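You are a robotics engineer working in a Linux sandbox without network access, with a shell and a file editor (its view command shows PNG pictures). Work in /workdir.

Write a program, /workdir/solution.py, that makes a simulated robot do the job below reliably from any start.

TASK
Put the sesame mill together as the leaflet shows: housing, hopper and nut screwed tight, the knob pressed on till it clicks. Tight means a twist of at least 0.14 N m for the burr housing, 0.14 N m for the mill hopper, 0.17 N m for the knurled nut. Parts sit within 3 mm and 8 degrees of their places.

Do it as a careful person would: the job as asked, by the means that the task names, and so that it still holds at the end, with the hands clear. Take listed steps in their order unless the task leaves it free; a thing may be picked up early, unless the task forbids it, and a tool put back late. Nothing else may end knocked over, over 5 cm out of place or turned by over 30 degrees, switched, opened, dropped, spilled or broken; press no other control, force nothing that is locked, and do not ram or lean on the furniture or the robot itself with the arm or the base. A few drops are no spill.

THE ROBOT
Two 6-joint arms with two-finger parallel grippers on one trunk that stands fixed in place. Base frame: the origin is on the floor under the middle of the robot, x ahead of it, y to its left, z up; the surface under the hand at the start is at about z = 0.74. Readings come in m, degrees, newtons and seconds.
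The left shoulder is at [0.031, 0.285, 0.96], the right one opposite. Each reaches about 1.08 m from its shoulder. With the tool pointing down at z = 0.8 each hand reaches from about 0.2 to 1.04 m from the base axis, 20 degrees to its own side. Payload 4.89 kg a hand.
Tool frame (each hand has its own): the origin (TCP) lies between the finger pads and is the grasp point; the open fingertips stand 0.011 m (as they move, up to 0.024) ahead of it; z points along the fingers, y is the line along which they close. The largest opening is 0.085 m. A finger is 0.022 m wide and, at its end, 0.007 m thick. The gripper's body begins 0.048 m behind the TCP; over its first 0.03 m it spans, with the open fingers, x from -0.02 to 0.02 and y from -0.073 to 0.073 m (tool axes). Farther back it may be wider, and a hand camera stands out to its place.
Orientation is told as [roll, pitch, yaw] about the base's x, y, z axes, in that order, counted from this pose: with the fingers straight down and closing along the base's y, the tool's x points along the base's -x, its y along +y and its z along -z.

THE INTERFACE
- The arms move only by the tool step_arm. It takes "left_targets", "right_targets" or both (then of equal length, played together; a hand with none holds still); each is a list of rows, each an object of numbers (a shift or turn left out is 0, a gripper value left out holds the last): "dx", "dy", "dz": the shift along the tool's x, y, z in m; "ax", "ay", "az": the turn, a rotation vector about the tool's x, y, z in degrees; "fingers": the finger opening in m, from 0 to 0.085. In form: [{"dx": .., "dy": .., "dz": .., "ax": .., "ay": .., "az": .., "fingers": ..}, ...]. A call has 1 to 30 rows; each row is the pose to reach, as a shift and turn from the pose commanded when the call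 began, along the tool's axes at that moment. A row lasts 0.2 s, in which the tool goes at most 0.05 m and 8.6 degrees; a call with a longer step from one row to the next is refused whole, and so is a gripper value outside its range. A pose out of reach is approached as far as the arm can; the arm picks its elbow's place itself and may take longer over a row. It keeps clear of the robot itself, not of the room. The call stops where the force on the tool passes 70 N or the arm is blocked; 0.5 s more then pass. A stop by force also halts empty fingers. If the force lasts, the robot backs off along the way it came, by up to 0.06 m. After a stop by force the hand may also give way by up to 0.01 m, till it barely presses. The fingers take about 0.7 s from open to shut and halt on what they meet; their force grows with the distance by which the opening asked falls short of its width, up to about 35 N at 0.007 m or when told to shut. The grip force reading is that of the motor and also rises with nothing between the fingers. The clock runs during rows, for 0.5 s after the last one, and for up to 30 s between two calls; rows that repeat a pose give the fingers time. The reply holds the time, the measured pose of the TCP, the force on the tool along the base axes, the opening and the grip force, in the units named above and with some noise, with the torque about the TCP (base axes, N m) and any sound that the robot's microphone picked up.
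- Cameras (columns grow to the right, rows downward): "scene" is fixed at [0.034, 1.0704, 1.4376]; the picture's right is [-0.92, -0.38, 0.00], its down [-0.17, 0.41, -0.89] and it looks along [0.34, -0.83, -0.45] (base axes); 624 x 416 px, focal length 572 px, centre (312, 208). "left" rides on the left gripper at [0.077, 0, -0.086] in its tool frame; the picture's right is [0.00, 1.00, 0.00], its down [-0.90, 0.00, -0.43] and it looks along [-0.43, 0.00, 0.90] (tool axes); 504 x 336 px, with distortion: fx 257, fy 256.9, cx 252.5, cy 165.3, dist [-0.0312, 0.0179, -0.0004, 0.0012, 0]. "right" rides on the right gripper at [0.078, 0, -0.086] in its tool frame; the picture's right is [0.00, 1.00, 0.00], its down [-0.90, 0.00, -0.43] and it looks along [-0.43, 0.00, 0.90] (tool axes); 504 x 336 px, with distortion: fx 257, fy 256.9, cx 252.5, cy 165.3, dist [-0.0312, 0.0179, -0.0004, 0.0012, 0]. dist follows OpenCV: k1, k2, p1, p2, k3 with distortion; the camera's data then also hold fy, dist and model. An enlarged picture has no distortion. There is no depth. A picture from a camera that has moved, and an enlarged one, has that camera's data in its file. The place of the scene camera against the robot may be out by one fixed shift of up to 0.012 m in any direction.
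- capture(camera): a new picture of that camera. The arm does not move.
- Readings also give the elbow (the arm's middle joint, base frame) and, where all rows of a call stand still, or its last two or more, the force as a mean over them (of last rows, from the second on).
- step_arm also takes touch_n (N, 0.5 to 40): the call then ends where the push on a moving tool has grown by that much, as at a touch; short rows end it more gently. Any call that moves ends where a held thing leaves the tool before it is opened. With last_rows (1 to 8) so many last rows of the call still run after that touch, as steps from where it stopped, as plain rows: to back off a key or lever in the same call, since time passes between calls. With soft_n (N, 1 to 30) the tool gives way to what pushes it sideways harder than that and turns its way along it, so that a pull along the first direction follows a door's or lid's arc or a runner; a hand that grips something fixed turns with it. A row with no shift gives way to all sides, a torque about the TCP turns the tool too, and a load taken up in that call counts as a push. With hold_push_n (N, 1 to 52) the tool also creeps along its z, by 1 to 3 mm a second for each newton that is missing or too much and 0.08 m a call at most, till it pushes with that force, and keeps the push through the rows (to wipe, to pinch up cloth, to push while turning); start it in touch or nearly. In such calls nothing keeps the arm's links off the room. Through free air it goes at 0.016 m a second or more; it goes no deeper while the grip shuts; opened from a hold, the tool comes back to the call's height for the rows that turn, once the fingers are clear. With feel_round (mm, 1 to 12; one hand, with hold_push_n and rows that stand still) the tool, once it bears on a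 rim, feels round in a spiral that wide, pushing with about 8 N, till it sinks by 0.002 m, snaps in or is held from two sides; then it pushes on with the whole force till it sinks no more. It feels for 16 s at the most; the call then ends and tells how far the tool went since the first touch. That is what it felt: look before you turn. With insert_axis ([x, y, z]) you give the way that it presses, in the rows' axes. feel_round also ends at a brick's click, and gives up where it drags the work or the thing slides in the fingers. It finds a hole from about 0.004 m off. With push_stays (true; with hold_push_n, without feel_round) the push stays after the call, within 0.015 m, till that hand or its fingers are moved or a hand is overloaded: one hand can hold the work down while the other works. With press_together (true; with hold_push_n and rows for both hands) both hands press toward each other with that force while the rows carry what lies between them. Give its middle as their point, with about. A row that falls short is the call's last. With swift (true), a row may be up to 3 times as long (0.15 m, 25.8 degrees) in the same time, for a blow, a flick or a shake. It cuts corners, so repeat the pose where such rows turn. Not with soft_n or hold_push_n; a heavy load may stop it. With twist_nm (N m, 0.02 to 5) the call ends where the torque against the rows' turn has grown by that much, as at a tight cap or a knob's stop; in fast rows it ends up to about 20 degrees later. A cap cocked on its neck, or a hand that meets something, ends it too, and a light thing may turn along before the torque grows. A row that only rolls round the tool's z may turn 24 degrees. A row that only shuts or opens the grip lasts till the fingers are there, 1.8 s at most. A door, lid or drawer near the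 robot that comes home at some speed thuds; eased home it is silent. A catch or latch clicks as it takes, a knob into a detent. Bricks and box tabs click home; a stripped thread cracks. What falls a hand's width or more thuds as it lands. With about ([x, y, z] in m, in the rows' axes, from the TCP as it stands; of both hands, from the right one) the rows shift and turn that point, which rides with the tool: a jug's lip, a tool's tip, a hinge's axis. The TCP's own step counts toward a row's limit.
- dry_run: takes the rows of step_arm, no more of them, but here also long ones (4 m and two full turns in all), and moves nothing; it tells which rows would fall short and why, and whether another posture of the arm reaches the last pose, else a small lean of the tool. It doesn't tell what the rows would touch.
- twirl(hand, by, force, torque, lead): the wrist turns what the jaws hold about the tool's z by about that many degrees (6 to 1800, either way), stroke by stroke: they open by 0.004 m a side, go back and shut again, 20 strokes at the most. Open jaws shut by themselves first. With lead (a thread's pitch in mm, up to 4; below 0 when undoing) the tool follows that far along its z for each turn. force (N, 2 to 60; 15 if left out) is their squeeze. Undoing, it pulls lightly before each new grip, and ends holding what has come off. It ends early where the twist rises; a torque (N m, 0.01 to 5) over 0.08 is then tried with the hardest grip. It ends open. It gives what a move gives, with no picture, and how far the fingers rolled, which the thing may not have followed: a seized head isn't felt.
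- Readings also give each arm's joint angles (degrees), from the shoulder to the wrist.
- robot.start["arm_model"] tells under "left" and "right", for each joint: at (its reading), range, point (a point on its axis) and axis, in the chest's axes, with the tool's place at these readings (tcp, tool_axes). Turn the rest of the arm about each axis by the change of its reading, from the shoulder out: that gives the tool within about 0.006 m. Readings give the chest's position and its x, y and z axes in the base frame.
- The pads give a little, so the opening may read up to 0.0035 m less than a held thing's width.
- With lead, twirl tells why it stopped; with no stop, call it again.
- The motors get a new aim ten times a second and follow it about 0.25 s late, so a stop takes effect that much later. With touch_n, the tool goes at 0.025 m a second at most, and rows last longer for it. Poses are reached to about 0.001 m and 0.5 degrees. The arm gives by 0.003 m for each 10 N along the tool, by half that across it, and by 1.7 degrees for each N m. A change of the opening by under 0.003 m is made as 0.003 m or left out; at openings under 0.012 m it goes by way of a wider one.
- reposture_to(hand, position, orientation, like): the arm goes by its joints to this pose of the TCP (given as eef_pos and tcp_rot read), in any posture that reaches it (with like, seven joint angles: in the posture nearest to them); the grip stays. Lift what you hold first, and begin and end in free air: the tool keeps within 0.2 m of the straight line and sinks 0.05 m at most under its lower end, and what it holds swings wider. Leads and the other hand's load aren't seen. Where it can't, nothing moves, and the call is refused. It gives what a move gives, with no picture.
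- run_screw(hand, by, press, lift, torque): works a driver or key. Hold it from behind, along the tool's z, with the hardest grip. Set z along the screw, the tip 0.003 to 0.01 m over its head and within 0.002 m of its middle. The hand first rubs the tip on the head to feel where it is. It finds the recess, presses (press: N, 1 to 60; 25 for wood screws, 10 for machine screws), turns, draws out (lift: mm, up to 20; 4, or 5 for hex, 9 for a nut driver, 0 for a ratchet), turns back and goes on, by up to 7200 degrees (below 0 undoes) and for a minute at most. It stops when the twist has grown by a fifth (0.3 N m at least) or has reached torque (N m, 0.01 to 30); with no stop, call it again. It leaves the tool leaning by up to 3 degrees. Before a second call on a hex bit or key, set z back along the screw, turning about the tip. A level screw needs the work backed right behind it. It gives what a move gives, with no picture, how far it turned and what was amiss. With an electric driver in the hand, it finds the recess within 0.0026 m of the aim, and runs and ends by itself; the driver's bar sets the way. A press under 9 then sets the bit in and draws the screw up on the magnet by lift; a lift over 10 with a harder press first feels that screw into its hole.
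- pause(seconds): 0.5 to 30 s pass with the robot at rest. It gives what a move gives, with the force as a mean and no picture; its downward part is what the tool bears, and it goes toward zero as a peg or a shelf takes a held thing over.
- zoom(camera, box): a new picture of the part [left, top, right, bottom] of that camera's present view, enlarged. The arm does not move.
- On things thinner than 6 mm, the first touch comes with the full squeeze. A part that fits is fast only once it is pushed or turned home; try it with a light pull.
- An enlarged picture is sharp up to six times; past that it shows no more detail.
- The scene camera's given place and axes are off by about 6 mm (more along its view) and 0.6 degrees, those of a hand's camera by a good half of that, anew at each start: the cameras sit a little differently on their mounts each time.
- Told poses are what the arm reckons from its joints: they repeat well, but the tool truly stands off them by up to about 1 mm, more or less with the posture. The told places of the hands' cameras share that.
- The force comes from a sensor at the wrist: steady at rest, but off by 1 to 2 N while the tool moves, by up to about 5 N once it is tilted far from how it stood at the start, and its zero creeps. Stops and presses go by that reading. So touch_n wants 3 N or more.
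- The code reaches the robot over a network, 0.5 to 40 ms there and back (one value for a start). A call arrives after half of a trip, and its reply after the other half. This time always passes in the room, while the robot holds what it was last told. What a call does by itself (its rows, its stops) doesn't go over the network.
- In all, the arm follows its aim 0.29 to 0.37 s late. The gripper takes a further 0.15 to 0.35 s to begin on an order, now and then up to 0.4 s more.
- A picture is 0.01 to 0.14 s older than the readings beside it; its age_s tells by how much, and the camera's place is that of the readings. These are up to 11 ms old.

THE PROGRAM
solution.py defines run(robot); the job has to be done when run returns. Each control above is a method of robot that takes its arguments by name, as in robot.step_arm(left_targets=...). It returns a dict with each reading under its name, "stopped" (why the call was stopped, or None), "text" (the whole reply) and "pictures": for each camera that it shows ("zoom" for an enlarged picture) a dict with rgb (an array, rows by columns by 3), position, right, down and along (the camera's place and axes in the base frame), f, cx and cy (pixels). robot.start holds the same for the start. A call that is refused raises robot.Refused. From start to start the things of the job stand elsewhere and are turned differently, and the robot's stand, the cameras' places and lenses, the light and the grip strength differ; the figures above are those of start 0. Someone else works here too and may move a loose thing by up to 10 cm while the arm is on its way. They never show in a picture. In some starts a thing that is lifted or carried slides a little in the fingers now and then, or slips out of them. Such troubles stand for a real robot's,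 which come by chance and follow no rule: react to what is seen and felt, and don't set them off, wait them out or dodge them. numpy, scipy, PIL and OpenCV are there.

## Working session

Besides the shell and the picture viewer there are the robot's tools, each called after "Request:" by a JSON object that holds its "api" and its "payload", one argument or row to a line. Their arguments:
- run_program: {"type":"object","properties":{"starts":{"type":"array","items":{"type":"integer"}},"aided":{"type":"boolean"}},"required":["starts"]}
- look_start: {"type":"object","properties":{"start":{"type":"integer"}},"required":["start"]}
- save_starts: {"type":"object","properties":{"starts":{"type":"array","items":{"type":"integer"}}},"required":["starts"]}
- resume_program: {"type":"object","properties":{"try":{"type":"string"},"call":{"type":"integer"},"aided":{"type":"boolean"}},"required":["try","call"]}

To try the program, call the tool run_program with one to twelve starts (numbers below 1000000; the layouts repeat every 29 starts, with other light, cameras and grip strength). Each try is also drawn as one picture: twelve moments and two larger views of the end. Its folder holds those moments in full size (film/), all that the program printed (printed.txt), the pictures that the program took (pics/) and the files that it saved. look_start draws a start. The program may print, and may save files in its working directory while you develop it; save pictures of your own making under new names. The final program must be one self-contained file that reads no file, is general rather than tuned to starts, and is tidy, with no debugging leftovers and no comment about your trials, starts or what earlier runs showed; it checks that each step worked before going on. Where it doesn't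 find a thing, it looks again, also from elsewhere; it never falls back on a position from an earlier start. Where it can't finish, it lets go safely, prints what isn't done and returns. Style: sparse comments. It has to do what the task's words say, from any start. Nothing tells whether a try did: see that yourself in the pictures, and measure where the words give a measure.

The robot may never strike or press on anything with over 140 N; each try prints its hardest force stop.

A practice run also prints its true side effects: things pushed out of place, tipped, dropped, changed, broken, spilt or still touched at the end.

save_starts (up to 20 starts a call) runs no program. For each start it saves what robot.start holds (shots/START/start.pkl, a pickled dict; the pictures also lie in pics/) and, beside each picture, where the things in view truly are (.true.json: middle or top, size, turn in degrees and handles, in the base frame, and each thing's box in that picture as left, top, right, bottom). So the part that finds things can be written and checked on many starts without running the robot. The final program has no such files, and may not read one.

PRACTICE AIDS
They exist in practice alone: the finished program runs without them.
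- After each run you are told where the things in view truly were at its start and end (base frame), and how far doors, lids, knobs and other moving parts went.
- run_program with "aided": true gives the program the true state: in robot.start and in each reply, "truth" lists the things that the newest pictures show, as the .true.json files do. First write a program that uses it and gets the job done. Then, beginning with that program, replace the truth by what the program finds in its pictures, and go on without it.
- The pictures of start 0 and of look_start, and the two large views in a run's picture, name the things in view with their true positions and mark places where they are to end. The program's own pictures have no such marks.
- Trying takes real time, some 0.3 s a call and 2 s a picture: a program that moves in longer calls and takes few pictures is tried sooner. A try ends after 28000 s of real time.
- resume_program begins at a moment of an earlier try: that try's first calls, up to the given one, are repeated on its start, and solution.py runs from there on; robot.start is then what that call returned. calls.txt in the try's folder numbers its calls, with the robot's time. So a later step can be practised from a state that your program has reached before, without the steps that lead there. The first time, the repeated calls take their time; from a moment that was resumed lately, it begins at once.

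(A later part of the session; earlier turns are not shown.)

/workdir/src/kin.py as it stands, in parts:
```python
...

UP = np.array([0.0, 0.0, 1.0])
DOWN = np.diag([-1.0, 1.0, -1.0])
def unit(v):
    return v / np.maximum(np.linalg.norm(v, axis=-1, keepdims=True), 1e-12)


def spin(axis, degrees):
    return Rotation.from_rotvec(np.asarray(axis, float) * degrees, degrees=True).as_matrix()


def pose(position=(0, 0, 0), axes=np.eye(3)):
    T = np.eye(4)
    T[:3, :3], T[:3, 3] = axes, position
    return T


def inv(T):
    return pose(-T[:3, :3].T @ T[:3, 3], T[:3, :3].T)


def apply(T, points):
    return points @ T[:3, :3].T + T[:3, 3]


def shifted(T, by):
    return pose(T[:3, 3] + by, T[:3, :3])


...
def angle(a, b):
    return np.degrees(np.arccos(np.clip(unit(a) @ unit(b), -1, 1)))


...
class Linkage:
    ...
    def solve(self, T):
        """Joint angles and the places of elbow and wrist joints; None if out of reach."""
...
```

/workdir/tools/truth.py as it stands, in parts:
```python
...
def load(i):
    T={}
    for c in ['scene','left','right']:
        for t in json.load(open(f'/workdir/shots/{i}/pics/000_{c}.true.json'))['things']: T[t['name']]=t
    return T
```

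```bash
cd /workdir; cat > src/shapes.py <<'E'


def outline(corners, closed=True, gap=1.0):
    """Points and tangents along a polyline."""
    corners = np.array(corners, float)
    ends = np.roll(corners, -1, 0)
    pieces = []
    for a, b in list(zip(corners, ends))[:None if closed else -1]:
        n = int(np.linalg.norm(b - a) / gap + 0.5) or 1
        pieces.append(np.c_[a + np.outer((np.arange(n) + 0.5) / n, b - a), np.tile(unit(b - a), (n, 1))])
    return np.vstack(pieces)


def loop(r, z, x=0.0, wave=0.0, lobes=0):
    a = np.linspace(0, 2 * np.pi, int(np.clip(4 * r + 12, 6 * lobes, 72)), endpoint=False)
    r = r + wave * np.cos(lobes * a)
    points = np.c_[x + r * np.cos(a), r * np.sin(a), z + 0 * a]
    return np.c_[points, unit(np.roll(points, -1, 0) - np.roll(points, 1, 0))]


def hexagon(flats, z):
    a = np.radians(np.arange(30, 390, 60))
    return outline(np.c_[np.c_[np.cos(a), np.sin(a)] * flats / np.sqrt(3), z + 0 * a], gap=0.7)


def both_ends(edges):
    return np.vstack([edges, edges * [-1, -1, 1, -1, -1, 1]])


class Shape:
    """A turned part in mm: its half section (r, z) counter-clockwise, the circles that show, and its key edges."""

    def __init__(self, section, rims, keys=(), period=0, opaque=None):
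        self.section = np.array(section) * MM
        self.radius, self.height = self.section.max(0)
        self.middle = UP * self.height / 2
        self.reach = np.hypot(self.radius, self.height / 2)
        self.period = period
        scale = [MM] * 3 + [1] * 3
        self.rims = np.vstack([loop(r, z) for r, z in rims]) * scale
        self.keys = np.vstack([np.empty((0, 6)), *keys]) * scale
        filled = np.zeros((600, 300), np.uint8)
        for polygon in opaque or [section]:
            cv2.fillPoly(filled, [np.int32(np.round(np.array(polygon) * 5)) + [0, 10]], 1)
        self.filled = cv2.erode(filled, np.ones((5, 5), np.uint8)) > 0
        flanks = outline(self.section, gap=1.5 * MM)
        self.flanks = flanks[flanks[:, 3] > 0.2]

    def hides(self, points, eye):
        rays = unit(eye - points)
        nearest = ((self.middle - points) * rays).sum(1, keepdims=True)
        start = np.maximum(nearest - self.reach, 0)
        t = start + np.maximum(nearest + self.reach - start, 0) * np.linspace(0, 1, 40)
        x, y, z = (points[:, None, k] + t * rays[:, None, k] for k in range(3))
        rows = np.clip(z * 5000 + 10.5, 0, 599).astype(int)
        return self.filled[rows, np.minimum(np.hypot(x, y) * 5000 + 0.5, 299).astype(int)].any(1)

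    def edges(self, eye, keyed):
        """Points and tangents of the edges seen from eye, all in the part's frame."""
        r, z, dr, dz = self.flanks.T
        c = (r + dr / dz * (eye[2] - z)) / max(np.hypot(*eye[:2]), 1e-6)
        r, z, dr, dz, c = np.tile(np.array([r, z, dr, dz, c])[:, abs(c) < 0.97], 2)
        a = np.arctan2(eye[1], eye[0]) + np.arccos(c) * np.repeat([1, -1], len(c) // 2)
        sides = np.c_[r * np.cos(a), r * np.sin(a), z, dr * np.cos(a), dr * np.sin(a), dz]
        found = np.vstack([self.rims, sides] + [self.keys] * keyed)
        return found[~self.hides(found[:, :3], eye)]


PIN = 68 * MM
SHAPES = {
    'cup': Shape(
        [(0, 0), (43, 2), (43, 8), (30.5, 14), (29, 38), (25.3, 38), (25.3, 45.2), (24.4, 46), (21, 46), (21, 8), (0, 8)],
        [(43, 2), (43, 8), (30.5, 14), (29, 38), (25.3, 45.2), (24.4, 46), (20.98, 46)]),
    'housing': Shape(
        [(25.7, 0), (29.2, 0), (28.8, 22), (25.3, 22), (25.3, 29.2), (24.4, 30), (21, 30), (21, 14.2), (16.5, 14.2),
         (16.5, 8), (25.7, 8)],
        [(29.2, 0), (29, 8), (28.8, 22), (25.3, 29.2), (24.4, 30), (21, 30), (16.5, 14.2), (16.5, 8), (7, 12.2), (4.2, 12.2)],
        [both_ends(outline([(20.5, s * 4.5, z), (24.2, s * 4.5, z)], False, 0.5)) for s in (-1, 1) for z in (22, 30)]
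        + [both_ends(outline([(x, s * 4.5, 22), (x, s * 4.5, 29)], False)) for s in (-1, 1) for x in (20.5, 24.9)], 180),
    'shaft': Shape(
        [(0, 0), (2, 0), (3, 1), (3, 11), (7, 11), (7, 13.7), (3.8, 13.7), (3.8, 93.5), (2.9, 96.5), (2.9, 106), (2, 107.5),
         (0, 107.5)],
        [(2, 0), (7, 11), (7, 13.7), (2, 107.5), (2.9, 106)], [hexagon(7, 93.5)], 60),
    'cone': Shape(
        [(4, 0), (11.7, 0), (11.7, 4), (8.9, 12), (8.9, 26), (4, 26)],
        [(11.6, 0), (8.9, 26), (4.05, 26)], [hexagon(7.7, 26), loop(8.9, 26, wave=-0.4, lobes=6)], 60),
    'ring': Shape(
        [(13.5, 0), (20.4, 0), (20.4, 24), (17, 24)], [(20.4, 0), (20.3, 24), (16.95, 24), (13.5, 0)],
        [both_ends(outline([(20.3, -3, z), (24.3, -3, z), (24.3, 3, z), (20.3, 3, z)], False, 0.6)) for z in (9, 15)], 180),
    'sleeve': Shape(
        [(4.4, 0), (7.5, 0), (7.5, 45), (4.4, 45)], [(7.4, 0), (7.3, 45), (4.9, 45), (4.9, 0)]),
    'hopper': Shape(
        [(25.7, 0), (29.2, 0), (29, 49.4), (28.2, 50), (25.7, 50)],
        [(29.2, 0), (29.2, 7), (29, 49.5), (25.7, 50), (25.7, 19.2), (25.7, 16.4), (18, 19.2), (18, 16.4)],
        opaque=[[(25.7, 0), (29.2, 0), (29.2, 7), (25.7, 7)], [(18, 16.4), (25.7, 16.4), (25.7, 19.2), (18, 19.2)]]),
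    'lid': Shape(
        [(8, 0), (24, 0), (25.2, 1.2), (25.2, 7), (29, 7), (29, 15.4), (27.5, 17), (8, 17)],
        [(24, 0), (29, 7), (29, 15.4), (27.5, 17), (8, 17), (8, 0)]),
    'crank': Shape(
        [(4, 0), (9.5, 0), (9.5, 12.3), (4, 12.3)], [(9.5, 0), (9.5, 12.3), (4.05, 12.3)],
        [hexagon(7.7, 12.3), loop(2.6, 17.5, 68),
         outline([(11, -5.75, 3.5), (73.3, -5.75, 3.5), (73.3, 5.75, 3.5), (11, 5.75, 3.5)], False, 1.5)], 360),
    'nut': Shape(
        [(3, 0), (9, 0), (9, 2), (12, 2), (12, 13), (11, 14.8), (0, 16), (0, 13), (3, 13)],
        [(12, 2), (11.9, 13), (11, 14.8), (9, 0), (3.5, 0)]),
    'knob': Shape(
        [(3.2, 0), (7.8, 0), (11.1, 12), (11.8, 16), (12, 24), (9, 28.3), (5, 29.5), (0, 30), (0, 15), (3.2, 15)],
        [(7.8, 0), (4, 0)]),
}


def tip(opening):
    """How far the fingertips stand ahead of the TCP."""
    return np.interp(opening, [0, 0.012, 0.024, 0.04, 0.058, 0.07, 0.085], [24, 24.2, 23.7, 22.3, 19.3, 15.9, 10.7]) * MM


def finger_boxes(opening):
    """Low and high corners of pads and knuckles in the tool's frame."""
    y, z = opening / 2, tip(opening)
    boxes = np.array([[(-0.011, y, z - 0.038), (0.011, y + 0.007, z)],
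                      [(-0.008, y, z - 0.038), (0.008, y + 0.014, z - 0.009)],
                      [(-0.019, y + 0.001, -0.06), (0.019, y + 0.018, z - 0.038)],
                      [(-0.014, y, -0.08), (0.014, 0.058 + 0.35 * y, z - 0.046)]])
    return np.vstack([boxes, np.sort(boxes * [1, -1, 1], 1)])
E
cat > src/vision.py <<'E'


class Shot:
    """A picture with the pose of its camera, and of the tool whose fingers may be in the way."""

    def __init__(self, picture, camera, tool, opening):
        self.f, self.centre = picture['f'], np.array([picture['cx'], picture['cy']])
        self.rgb = picture['rgb']
        if np.any(picture.get('dist', 0)):
            matrix = np.array([[self.f, 0, picture['cx']], [0, picture['fy'], picture['cy']], [0, 0, 1]])
            self.rgb = cv2.undistort(self.rgb, matrix, np.array(picture['dist'], float))
        self.camera, self.tool, self.opening = camera, tool, opening
        self.size = np.array(self.rgb.shape[1::-1])
        self.cache = {}

    @property
    def eye(self):
        return self.camera[:3, 3]

    def project(self, points):
        q = (points - self.eye) @ self.camera[:3, :3]
        return self.centre + self.f * q[..., :2] / np.maximum(q[..., 2:], 0.01)

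    def on_level(self, pixels, z):
        rays = np.insert((pixels - self.centre) / self.f, 2, 1, -1) @ self.camera[:3, :3].T
        return self.eye + rays * (z - self.eye[2]) / np.minimum(rays[..., 2:], -1e-3)

    def scale(self, point):
        return self.f / np.linalg.norm(point - self.eye)

    def behind_fingers(self, points):
        eye = apply(inv(self.tool), self.eye)
        rays = apply(inv(self.tool), points) - eye + 1e-9
        t = (finger_boxes(self.opening)[:, :, None] - eye) / rays
        enter = t.min(1).max(-1)
        return ((enter < t.max(1).min(-1)) & (enter < 0.995)).any(0)

    def shows(self, points):
        pixels = self.project(points)
        return ((pixels > 3) & (pixels < self.size - 4)).all(-1) & ~self.behind_fingers(points)

    def smooth(self, blur):
        if blur not in self.cache:
            self.cache[blur] = cv2.GaussianBlur(self.rgb.astype(np.float32), (0, 0), blur)
        return self.cache[blur]

    def grain(self, blur):
        """Edge direction as a doubled angle; its length nears 1 on clear edges."""
        if ('grain', blur) not in self.cache:
            gx, gy = (cv2.Sobel(self.smooth(blur), -1, *order, scale=0.125) for order in ((1, 0), (0, 1)))
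            xx, yy, xy = (gx * gx).sum(2), (gy * gy).sum(2), (gx * gy).sum(2)
            self.cache['grain', blur] = np.dstack([xx - yy, 2 * xy]) / (xx + yy + (5 / blur) ** 2)[..., None]
        return self.cache['grain', blur]

    def edges(self, shape, T, keyed=False, others=()):
        """The visible edge points of a part at pose T, their pixels and their normals in the picture."""
        local = shape.edges(apply(inv(T), self.eye), keyed)
        points, tangents = apply(T, local[:, :3]), local[:, 3:] @ T[:3, :3].T
        seen = self.shows(points)
        for other, at in others:
            seen &= ~other.hides(apply(inv(at), points), apply(inv(at), self.eye))
        return self.traced(points[seen], tangents[seen])

    def traced(self, points, tangents):
        pixels = self.project(points)
        return points, pixels, unit(self.project(points + tangents * 1e-4) - pixels)[:, ::-1] * [1, -1]

    def agreement(self, pixels, normals, blur):
        """Per point, how well the picture shows an edge with this normal, from -1 to 1."""
        doubled = np.stack([normals[..., 0] ** 2 - normals[..., 1] ** 2, 2 * normals[..., 0] * normals[..., 1]], -1)
        return (sample(self.grain(blur), pixels) * doubled).sum(-1)

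    def edge_offsets(self, pixels, normals, spread):
        """Distance along each normal to the likeliest edge, and how clear that edge is."""
        pitch = max(0.6, spread / 4)
        steps = np.arange(-11, 12) * pitch
        colours = sample(self.smooth(1 if spread < 5 else 2), pixels[:, None] + steps[:, None] * normals[:, None])
        slope = np.linalg.norm(colours[:, 2:] - colours[:, :-2], axis=2)
        before, here, after = slope[:, :-2], slope[:, 1:-1], slope[:, 2:]
        merit = np.sqrt(here) * np.exp(-0.5 * (steps[2:-2] / spread) ** 2) * ((here >= before) & (here > after))
        best = np.arange(len(pixels)), merit.argmax(1)
        a, b, c = before[best], here[best], after[best]
        offsets = steps[2:-2][best[1]] + pitch * np.clip(0.5 * (a - c) / np.minimum(a - 2 * b + c, -1e-6), -0.5, 0.5)
        return offsets, (merit[best] > 0) * b * b / (b * b + 60 * pitch ** 2)


def sample(image, pixels):
    if pixels.size == 0:
        return np.zeros(pixels.shape[:-1] + image.shape[2:])
    grid = np.float32(pixels.reshape(len(pixels), -1, 2))
    return cv2.remap(image, grid, None, cv2.INTER_LINEAR).reshape(pixels.shape[:-1] + image.shape[2:])


def match(shape, T, shots, keyed=False, others=(), blur=1):
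    values = np.concatenate([s.agreement(*s.edges(shape, T, keyed, others)[1:], blur) for s in shots])
    return values.sum() / (len(values) + 10)


def fit(shape, start, shots, slack, keyed=False, others=(), spreads=(2, 1.2, 0.7, 0.4, 0.3, 0.25), frame=np.eye(3), pivot=None):
    """Pull a part's pose onto the edges in the pictures; slack is the expected error along and about frame, in mm and degrees."""
    weight = np.diag(1 / (np.array(slack) * np.repeat([MM, np.pi / 180], 3)) ** 2)
    pivot = shape.middle if pivot is None else pivot
    T, moved = start, np.zeros(6)
    for spread in spreads:
        centre = apply(T, pivot)
        rows, gaps, trust = [], [], []
        for shot in shots:
            points, pixels, normals = shot.edges(shape, T, keyed, others)
            scale = shot.scale(centre)
            offsets, clear = shot.edge_offsets(pixels, normals, max(spread * MM * scale, 1.2))
            push = np.stack([((shot.project(points + 1e-4 * axis) - pixels) * normals).sum(1) for axis in frame.T], 1) * 1e4
            rows.append(np.c_[push, np.cross((points - centre) @ frame, push)] / scale)
            gaps.append(offsets / scale)
            trust.append(clear)
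        rows, gaps, trust = np.vstack(rows), np.concatenate(gaps), np.concatenate(trust)
        step, noise = np.zeros(6), spread * MM
        for _ in range(4):
            w = trust / (1 + ((gaps - rows @ step) / (0.6 * noise)) ** 2) / noise ** 2
            step = np.linalg.solve(rows.T * w @ rows + weight, rows.T * w @ gaps - weight @ moved)
        moved += step
        R = spin(frame @ step[3:], 180 / np.pi) @ T[:3, :3]
        T = pose(centre + frame @ step[:3] - R @ pivot, R)
    return T


def slide(shape, T, shot, radius, grain=0.8 * MM, keyed=False, others=()):
    """Try a pose at all level shifts within radius; returns the best match and the pose there."""
    centre = apply(T, shape.middle)
    scale = shot.scale(centre)
    _, pixels, normals = shot.edges(shape, T, keyed, others)
    if len(pixels) < 12:
        return 0.0, T
    every = len(pixels) // 110 + 1
    stride = max(grain * scale, 1.0)
    steps = np.arange(-int(radius * scale / stride), int(radius * scale / stride) + 1) * stride
    shifts = np.stack(np.meshgrid(steps, steps), -1).reshape(-1, 2)
    values = shot.agreement(pixels[::every] + shifts[:, None], normals[::every], max(round(stride * 0.6), 1))
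    values = values.sum(1) / (values.shape[1] + 10)
    best = values.argmax()
    return values[best], shifted(T, shot.on_level(shot.project(centre) + shifts[best], centre[2]) - centre)


def find_key(shape, T, shots, others=()):
    """Turn a part about its axis to where its slots, lugs, hexagon or arm show best."""
    turns = np.arange(-shape.period / 2, shape.period / 2, 1.5)
    values = np.zeros(len(turns))
    for k, turn in enumerate(turns):
        at = T @ pose(axes=spin(UP, turn))
        points, tangents = apply(at, shape.keys[:, :3]), shape.keys[:, 3:] @ at[:3, :3].T
        for shot in shots:
            seen = shot.shows(points)
            for other, place in [(shape, at), *others]:
                seen &= ~other.hides(apply(inv(place), points), apply(inv(place), shot.eye))
            values[k] += shot.agreement(*shot.traced(points[seen], tangents[seen])[1:], 1).sum() / (seen.sum() + 10)
    values = sum(np.roll(values, k) * w for k, w in zip(range(-2, 3), (1, 2, 3, 2, 1)))
    return T @ pose(axes=spin(UP, turns[values.argmax()]))
E
sed -i 's/^UP = np.array/MM = 0.001\nUP = np.array/' src/kin.py
cat > tools/dbg.py <<'E'
from PIL import Image, ImageDraw
def overlay(shot, items, text='', s=1.0, others=()):
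    im=Image.fromarray(shot.rgb)
    if s!=1: im=im.resize((int(im.width*s),int(im.height*s)),Image.BICUBIC)
    d=ImageDraw.Draw(im)
    for shape,T in items:
        for u,v in shot.edges(shape,T,True,others)[1]:
            u,v=(u+.5)*s-.5,(v+.5)*s-.5; d.rectangle([round(u),round(v),round(u)+1,round(v)+1],fill=(255,0,0))
    d.text((3,3),text,fill=(0,0,255)); return im
def grid(ims,cols=4,out='/tmp/m.png',s=1.0):
    if s!=1: ims=[i.resize((int(i.width*s),int(i.height*s)),Image.LANCZOS) for i in ims]
    w=max(i.width for i in ims); h=max(i.height for i in ims)
    W=Image.new('RGB',(w*cols,h*((len(ims)+cols-1)//cols)))
    for k,i in enumerate(ims): W.paste(i,((k%cols)*w,(k//cols)*h))
    W.save(out)
def ptxt(T,shape=None):
    c=T[:3,3] if shape is None else apply(T,shape.middle)
    return '%.1f %.1f %.1f tilt %.1f yaw %.1f'%(*(c*1000),angle(T[:3,2],UP),np.degrees(np.arctan2(T[1,0],T[0,0])))
E
cat > /tmp/t.py <<'E'
for f in ('src/kin.py','src/shapes.py','src/vision.py','tools/dbg.py'): exec(open(f).read())
import pickle,time
O=pickle.load(open('geo18.pkl','rb'))
far=pose([0,0,5.])
S=[Shot(o,o['T'],o['T']@inv(pose([.077,0,-.086],Rotation.from_euler('xyz',[-25.5,0,90],degrees=True).as_matrix())),0.085) for o in O]
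ims=[]
for n,ids,c in [('cup',[1,2],(623,-77,740)),('housing',[7,8],(462,237,749)),('cone',[9,10],(607,293,749)),('ring',[12,13],(748,255,740)),('sleeve',[15,16],(501,447,740)),('shaft',[18,19],(640,159,749)),('nut',[31,32],(571,-325,749)),('lid',[36,37],(498,-432,749)),('hopper',[39,40],(680,-442,749)),('crank',[28,29],(666,-279,759)),('knob',[33,34],(691,-206,750))]:
    sh=SHAPES[n]; T=pose(np.array(c)*MM+[0.003,-0.004,0]); shots=[S[i] for i in ids]
    if n=='knob': T[:3,:3]=spin([0,1,0],-83)
    t=time.time()
    v,T=slide(sh,T,shots[1],0.012); t1=time.time()
    T=fit(sh,T,shots,[5,5,5,10,10,10]); t2=time.time()
    if sh.period: T=find_key(sh,T,shots); T=fit(sh,T,shots,[1,1,1,2,2,5],True,spreads=(0.6,0.4,0.3))
    print(n,round(v,2),ptxt(T,sh),[round(match(sh,T,[s]),2) for s in shots],'%.2f %.2f %.2f'%(t1-t,t2-t1,time.time()-t2))
    ims.append(overlay(shots[1],[(sh,T)],n))
    if n in ('shaft',): ims.append(overlay(shots[0],[(sh,T)],n))
grid(ims)
E
python3 /tmp/t.py
```

```text
cup 0.57 622.8 -77.4 763.0 tilt 0.0 yaw -0.1 [np.float64(0.73), np.float64(0.63)] 0.02 0.03 0.02
housing 0.52 462.2 236.2 764.2 tilt 0.1 yaw -16.6 [np.float64(0.81), np.float64(0.64)] 0.02 0.03 0.13
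cone 0.62 607.2 293.2 761.9 tilt 2.6 yaw -22.8 [np.float64(0.32), np.float64(0.46)] 0.02 0.02 0.06
ring 0.73 748.4 255.1 752.6 tilt 0.3 yaw 77.0 [np.float64(0.8), np.float64(0.62)] 0.02 0.03 0.12
sleeve 0.81 501.0 446.5 762.3 tilt 0.6 yaw -0.0 [np.float64(0.75), np.float64(0.82)] 0.02 0.02 0.03
shaft 0.51 639.8 159.0 803.4 tilt 0.4 yaw -24.0 [np.float64(0.52), np.float64(0.65)] 0.02 0.02 0.04
nut 0.72 570.7 -325.1 756.9 tilt 2.4 yaw 0.0 [np.float64(0.79), np.float64(0.61)] 0.02 0.02 0.03
lid 0.71 497.8 -432.4 757.4 tilt 0.1 yaw -0.0 [np.float64(0.85), np.float64(0.76)] 0.02 0.02 0.03
hopper 0.58 679.6 -442.0 774.2 tilt 0.1 yaw -0.1 [np.float64(0.65), np.float64(0.68)] 0.02 0.03 0.03
crank 0.68 665.8 -279.7 765.3 tilt 0.7 yaw 85.6 [np.float64(0.8), np.float64(0.73)] 0.02 0.02 0.23
knob 0.78 675.4 -206.8 752.0 tilt 84.0 yaw 0.0 [np.float64(0.74), np.float64(0.75)] 0.02 0.01 0.03
```

View /tmp/m.png

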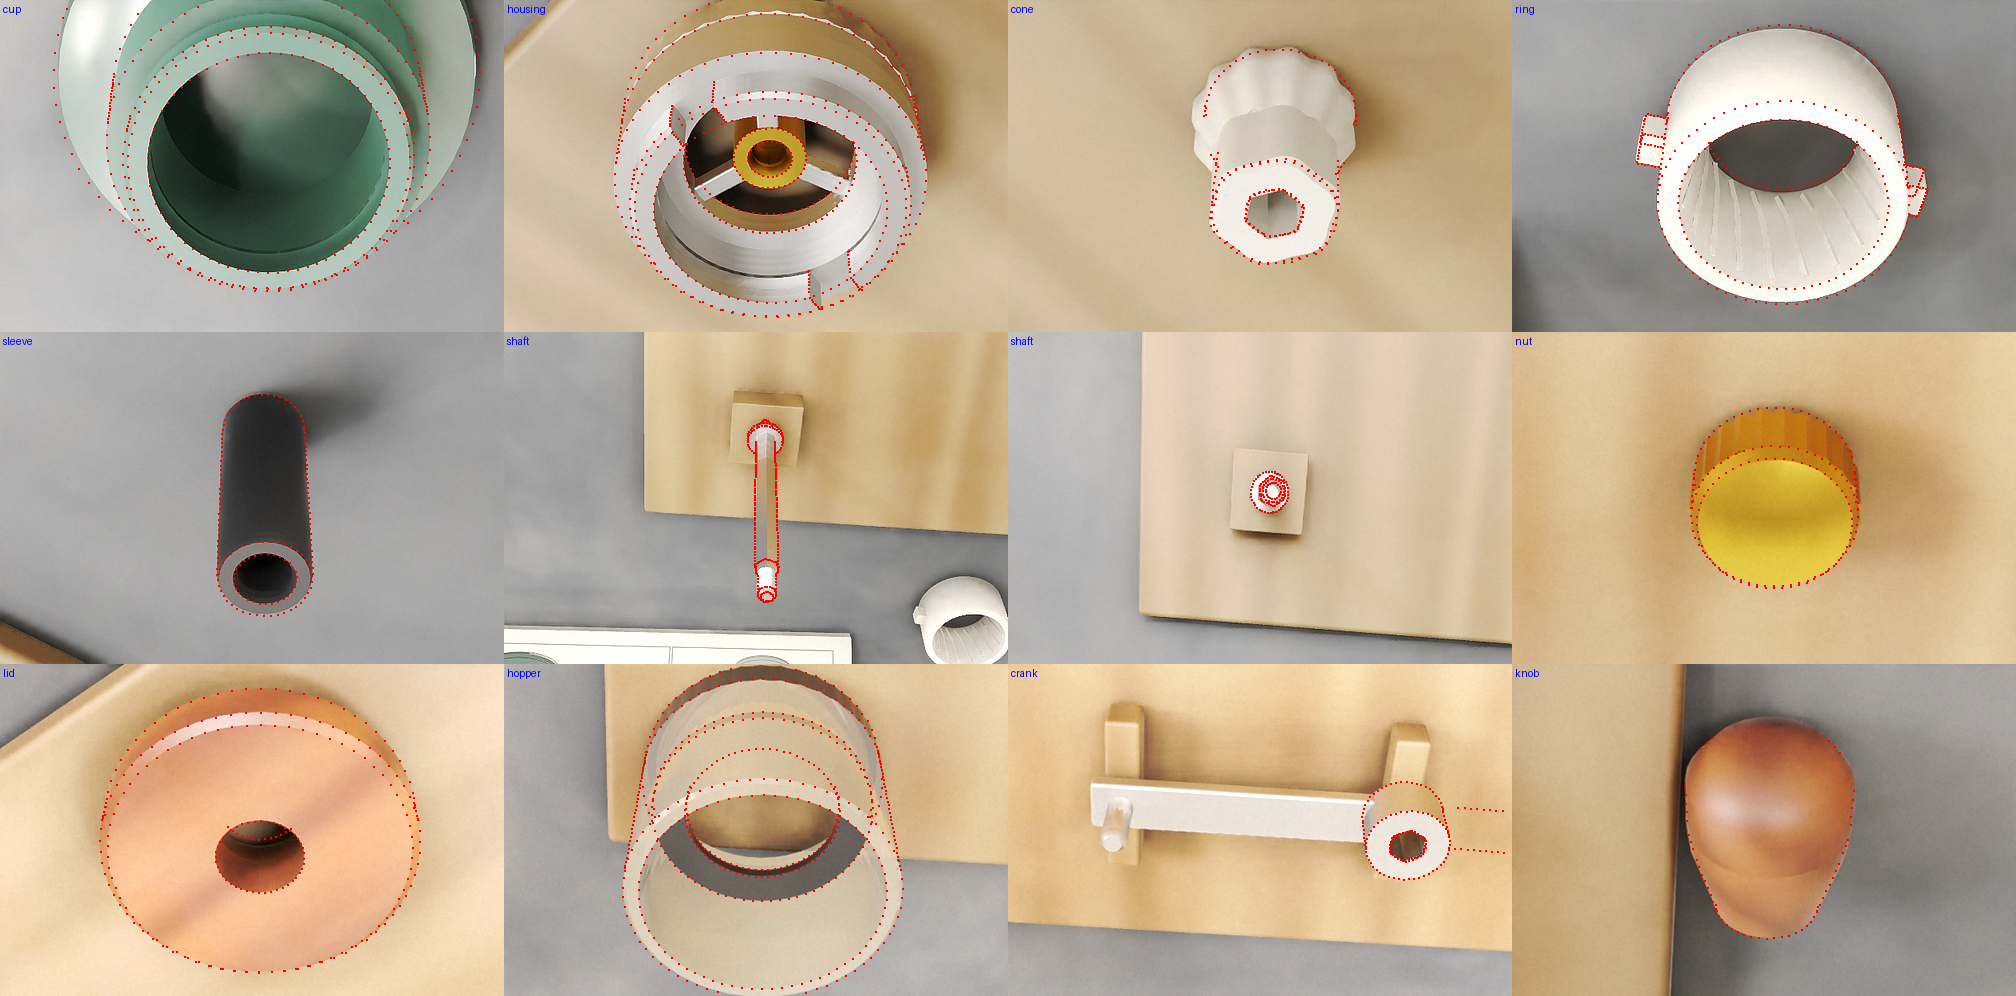

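```bash
cd /workdir; ls; cat src/kin.py
```

```text
geo18.pkl
pics
runs
shots
solution.py
src
start0
tools
import numpy as np
import cv2
from scipy.spatial.transform import Rotation

MM = 0.001
UP = np.array([0.0, 0.0, 1.0])
DOWN = np.diag([-1.0, 1.0, -1.0])


def unit(v):
    return v / np.maximum(np.linalg.norm(v, axis=-1, keepdims=True), 1e-12)


def spin(axis, degrees):
    return Rotation.from_rotvec(np.asarray(axis, float) * degrees, degrees=True).as_matrix()


def pose(position=(0, 0, 0), axes=np.eye(3)):
    T = np.eye(4)
    T[:3, :3], T[:3, 3] = axes, position
    return T


def inv(T):
    return pose(-T[:3, :3].T @ T[:3, 3], T[:3, :3].T)


def apply(T, points):
    return points @ T[:3, :3].T + T[:3, 3]


def shifted(T, by):
    return pose(T[:3, 3] + by, T[:3, :3])


def wrap(degrees, period=360.0):
    return (degrees + period / 2) % period - period / 2


def angle(a, b):
    return np.degrees(np.arccos(np.clip(unit(a) @ unit(b), -1, 1)))


def turn_of(R):
    return Rotation.from_matrix(R).as_rotvec(degrees=True)


def between(A, B, share):
    return pose(A[:3, 3] + share * (B[:3, 3] - A[:3, 3]), A[:3, :3] @ spin(turn_of(A[:3, :3].T @ B[:3, :3]), share))


class Linkage:
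    """Closed-form kinematics of one arm, elbow up, worked out for the left and mirrored for the right."""

    def __init__(self, model, chest):
        p = np.array(model['point']) + chest
        self.mirror = np.diag([1.0, np.sign(p[0, 1] - chest[1]), 1.0, 1.0])
        self.base = self.mirror[:3, :3] @ p[0]
        self.limits = np.array(model['range'])[[0, 1, 3, 4, 5, 6]]
        self.upper, self.fore, self.side, self.neck, self.tool = 0.425, 0.392, 0.134, 0.1, 0.242

    def solve(self, T):
        """Joint angles and the places of elbow and wrist joints; None if out of reach."""
        T = self.mirror @ T @ self.mirror
        d = T[:3, 2]
        third = T[:3, 3] - self.tool * d
        v = third - self.base
        span = np.hypot(v[0], v[1])
        if span < self.side + 0.02:
            return None
        q1 = -np.arctan2(v[1], v[0]) - np.arcsin(self.side / span)
        ahead, across = np.array([np.cos(q1), -np.sin(q1), 0]), np.array([np.sin(q1), np.cos(q1), 0])
        w = unit(np.cross(d, across))
        second = third - self.neck * w
        first = second + self.side * across
        r, z = (first - self.base) @ ahead, first[2] - self.base[2]
        bend = (r * r + z * z - self.upper ** 2 - self.fore ** 2) / (2 * self.upper * self.fore)
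        if abs(bend) > 1:
            return None
        q3 = np.arccos(bend)
        q2 = np.arctan2(r, z) - np.arctan2(self.fore * np.sin(q3), self.upper + self.fore * bend)
        q4 = q2 + q3 + np.arctan2(w[2], w @ ahead)
        q5 = np.arccos(-d @ across)
        q6 = np.arctan2(np.cross(w, T[:3, 0]) @ d, -w @ T[:3, 0])
        elbow = self.base + self.upper * (np.sin(q2) * ahead + np.cos(q2) * UP)
        return np.degrees([q1, q2, q3, q4, q5, q6]), np.array([elbow, first, second, third]) @ self.mirror[:3, :3]

    def slack(self, T):
        """Degrees to the nearest joint limit or singular posture."""
        found = self.solve(T)
        if found is None:
            return -90.0
        q = found[0]
        return min((q - self.limits[:, 0]).min(), (self.limits[:, 1] - q).min(), q[2] - 12, q[4] - 14, 166 - q[4])

    def polar(self, T):
        q = self.solve(T)[0]
        p = (self.mirror @ T)[:3, 3] - self.base
        return np.array([q[0], (spin(UP, q[0]) @ p)[0], p[2], q[3] - q[1] - q[2], q[4], q[5]])

    def from_polar(self, u):
        R = spin([0, 1, 0], -u[3]) @ spin([1, 0, 0], u[4] - 90) @ spin(UP, u[5]) @ DOWN
        swing = spin(UP, -u[0])
        p = self.base + swing @ [u[1], self.tool * R[1, 2] - self.side, u[2]]
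        return self.mirror @ pose(p, swing @ R) @ self.mirror

    def arc(self, A, B):
        """A way from A to B that swings round the shoulder and unwinds the wrist."""
        a, b = self.polar(A), self.polar(B)
        size = abs(b - a)
        n = int(max(np.linalg.norm(B[:3, 3] - A[:3, 3]) / 0.03, (size[0] + size[3:].sum()) / 10, 0)) + 1
        return [self.from_polar(a + (b - a) * k / n) for k in range(1, n)] + [B]
```

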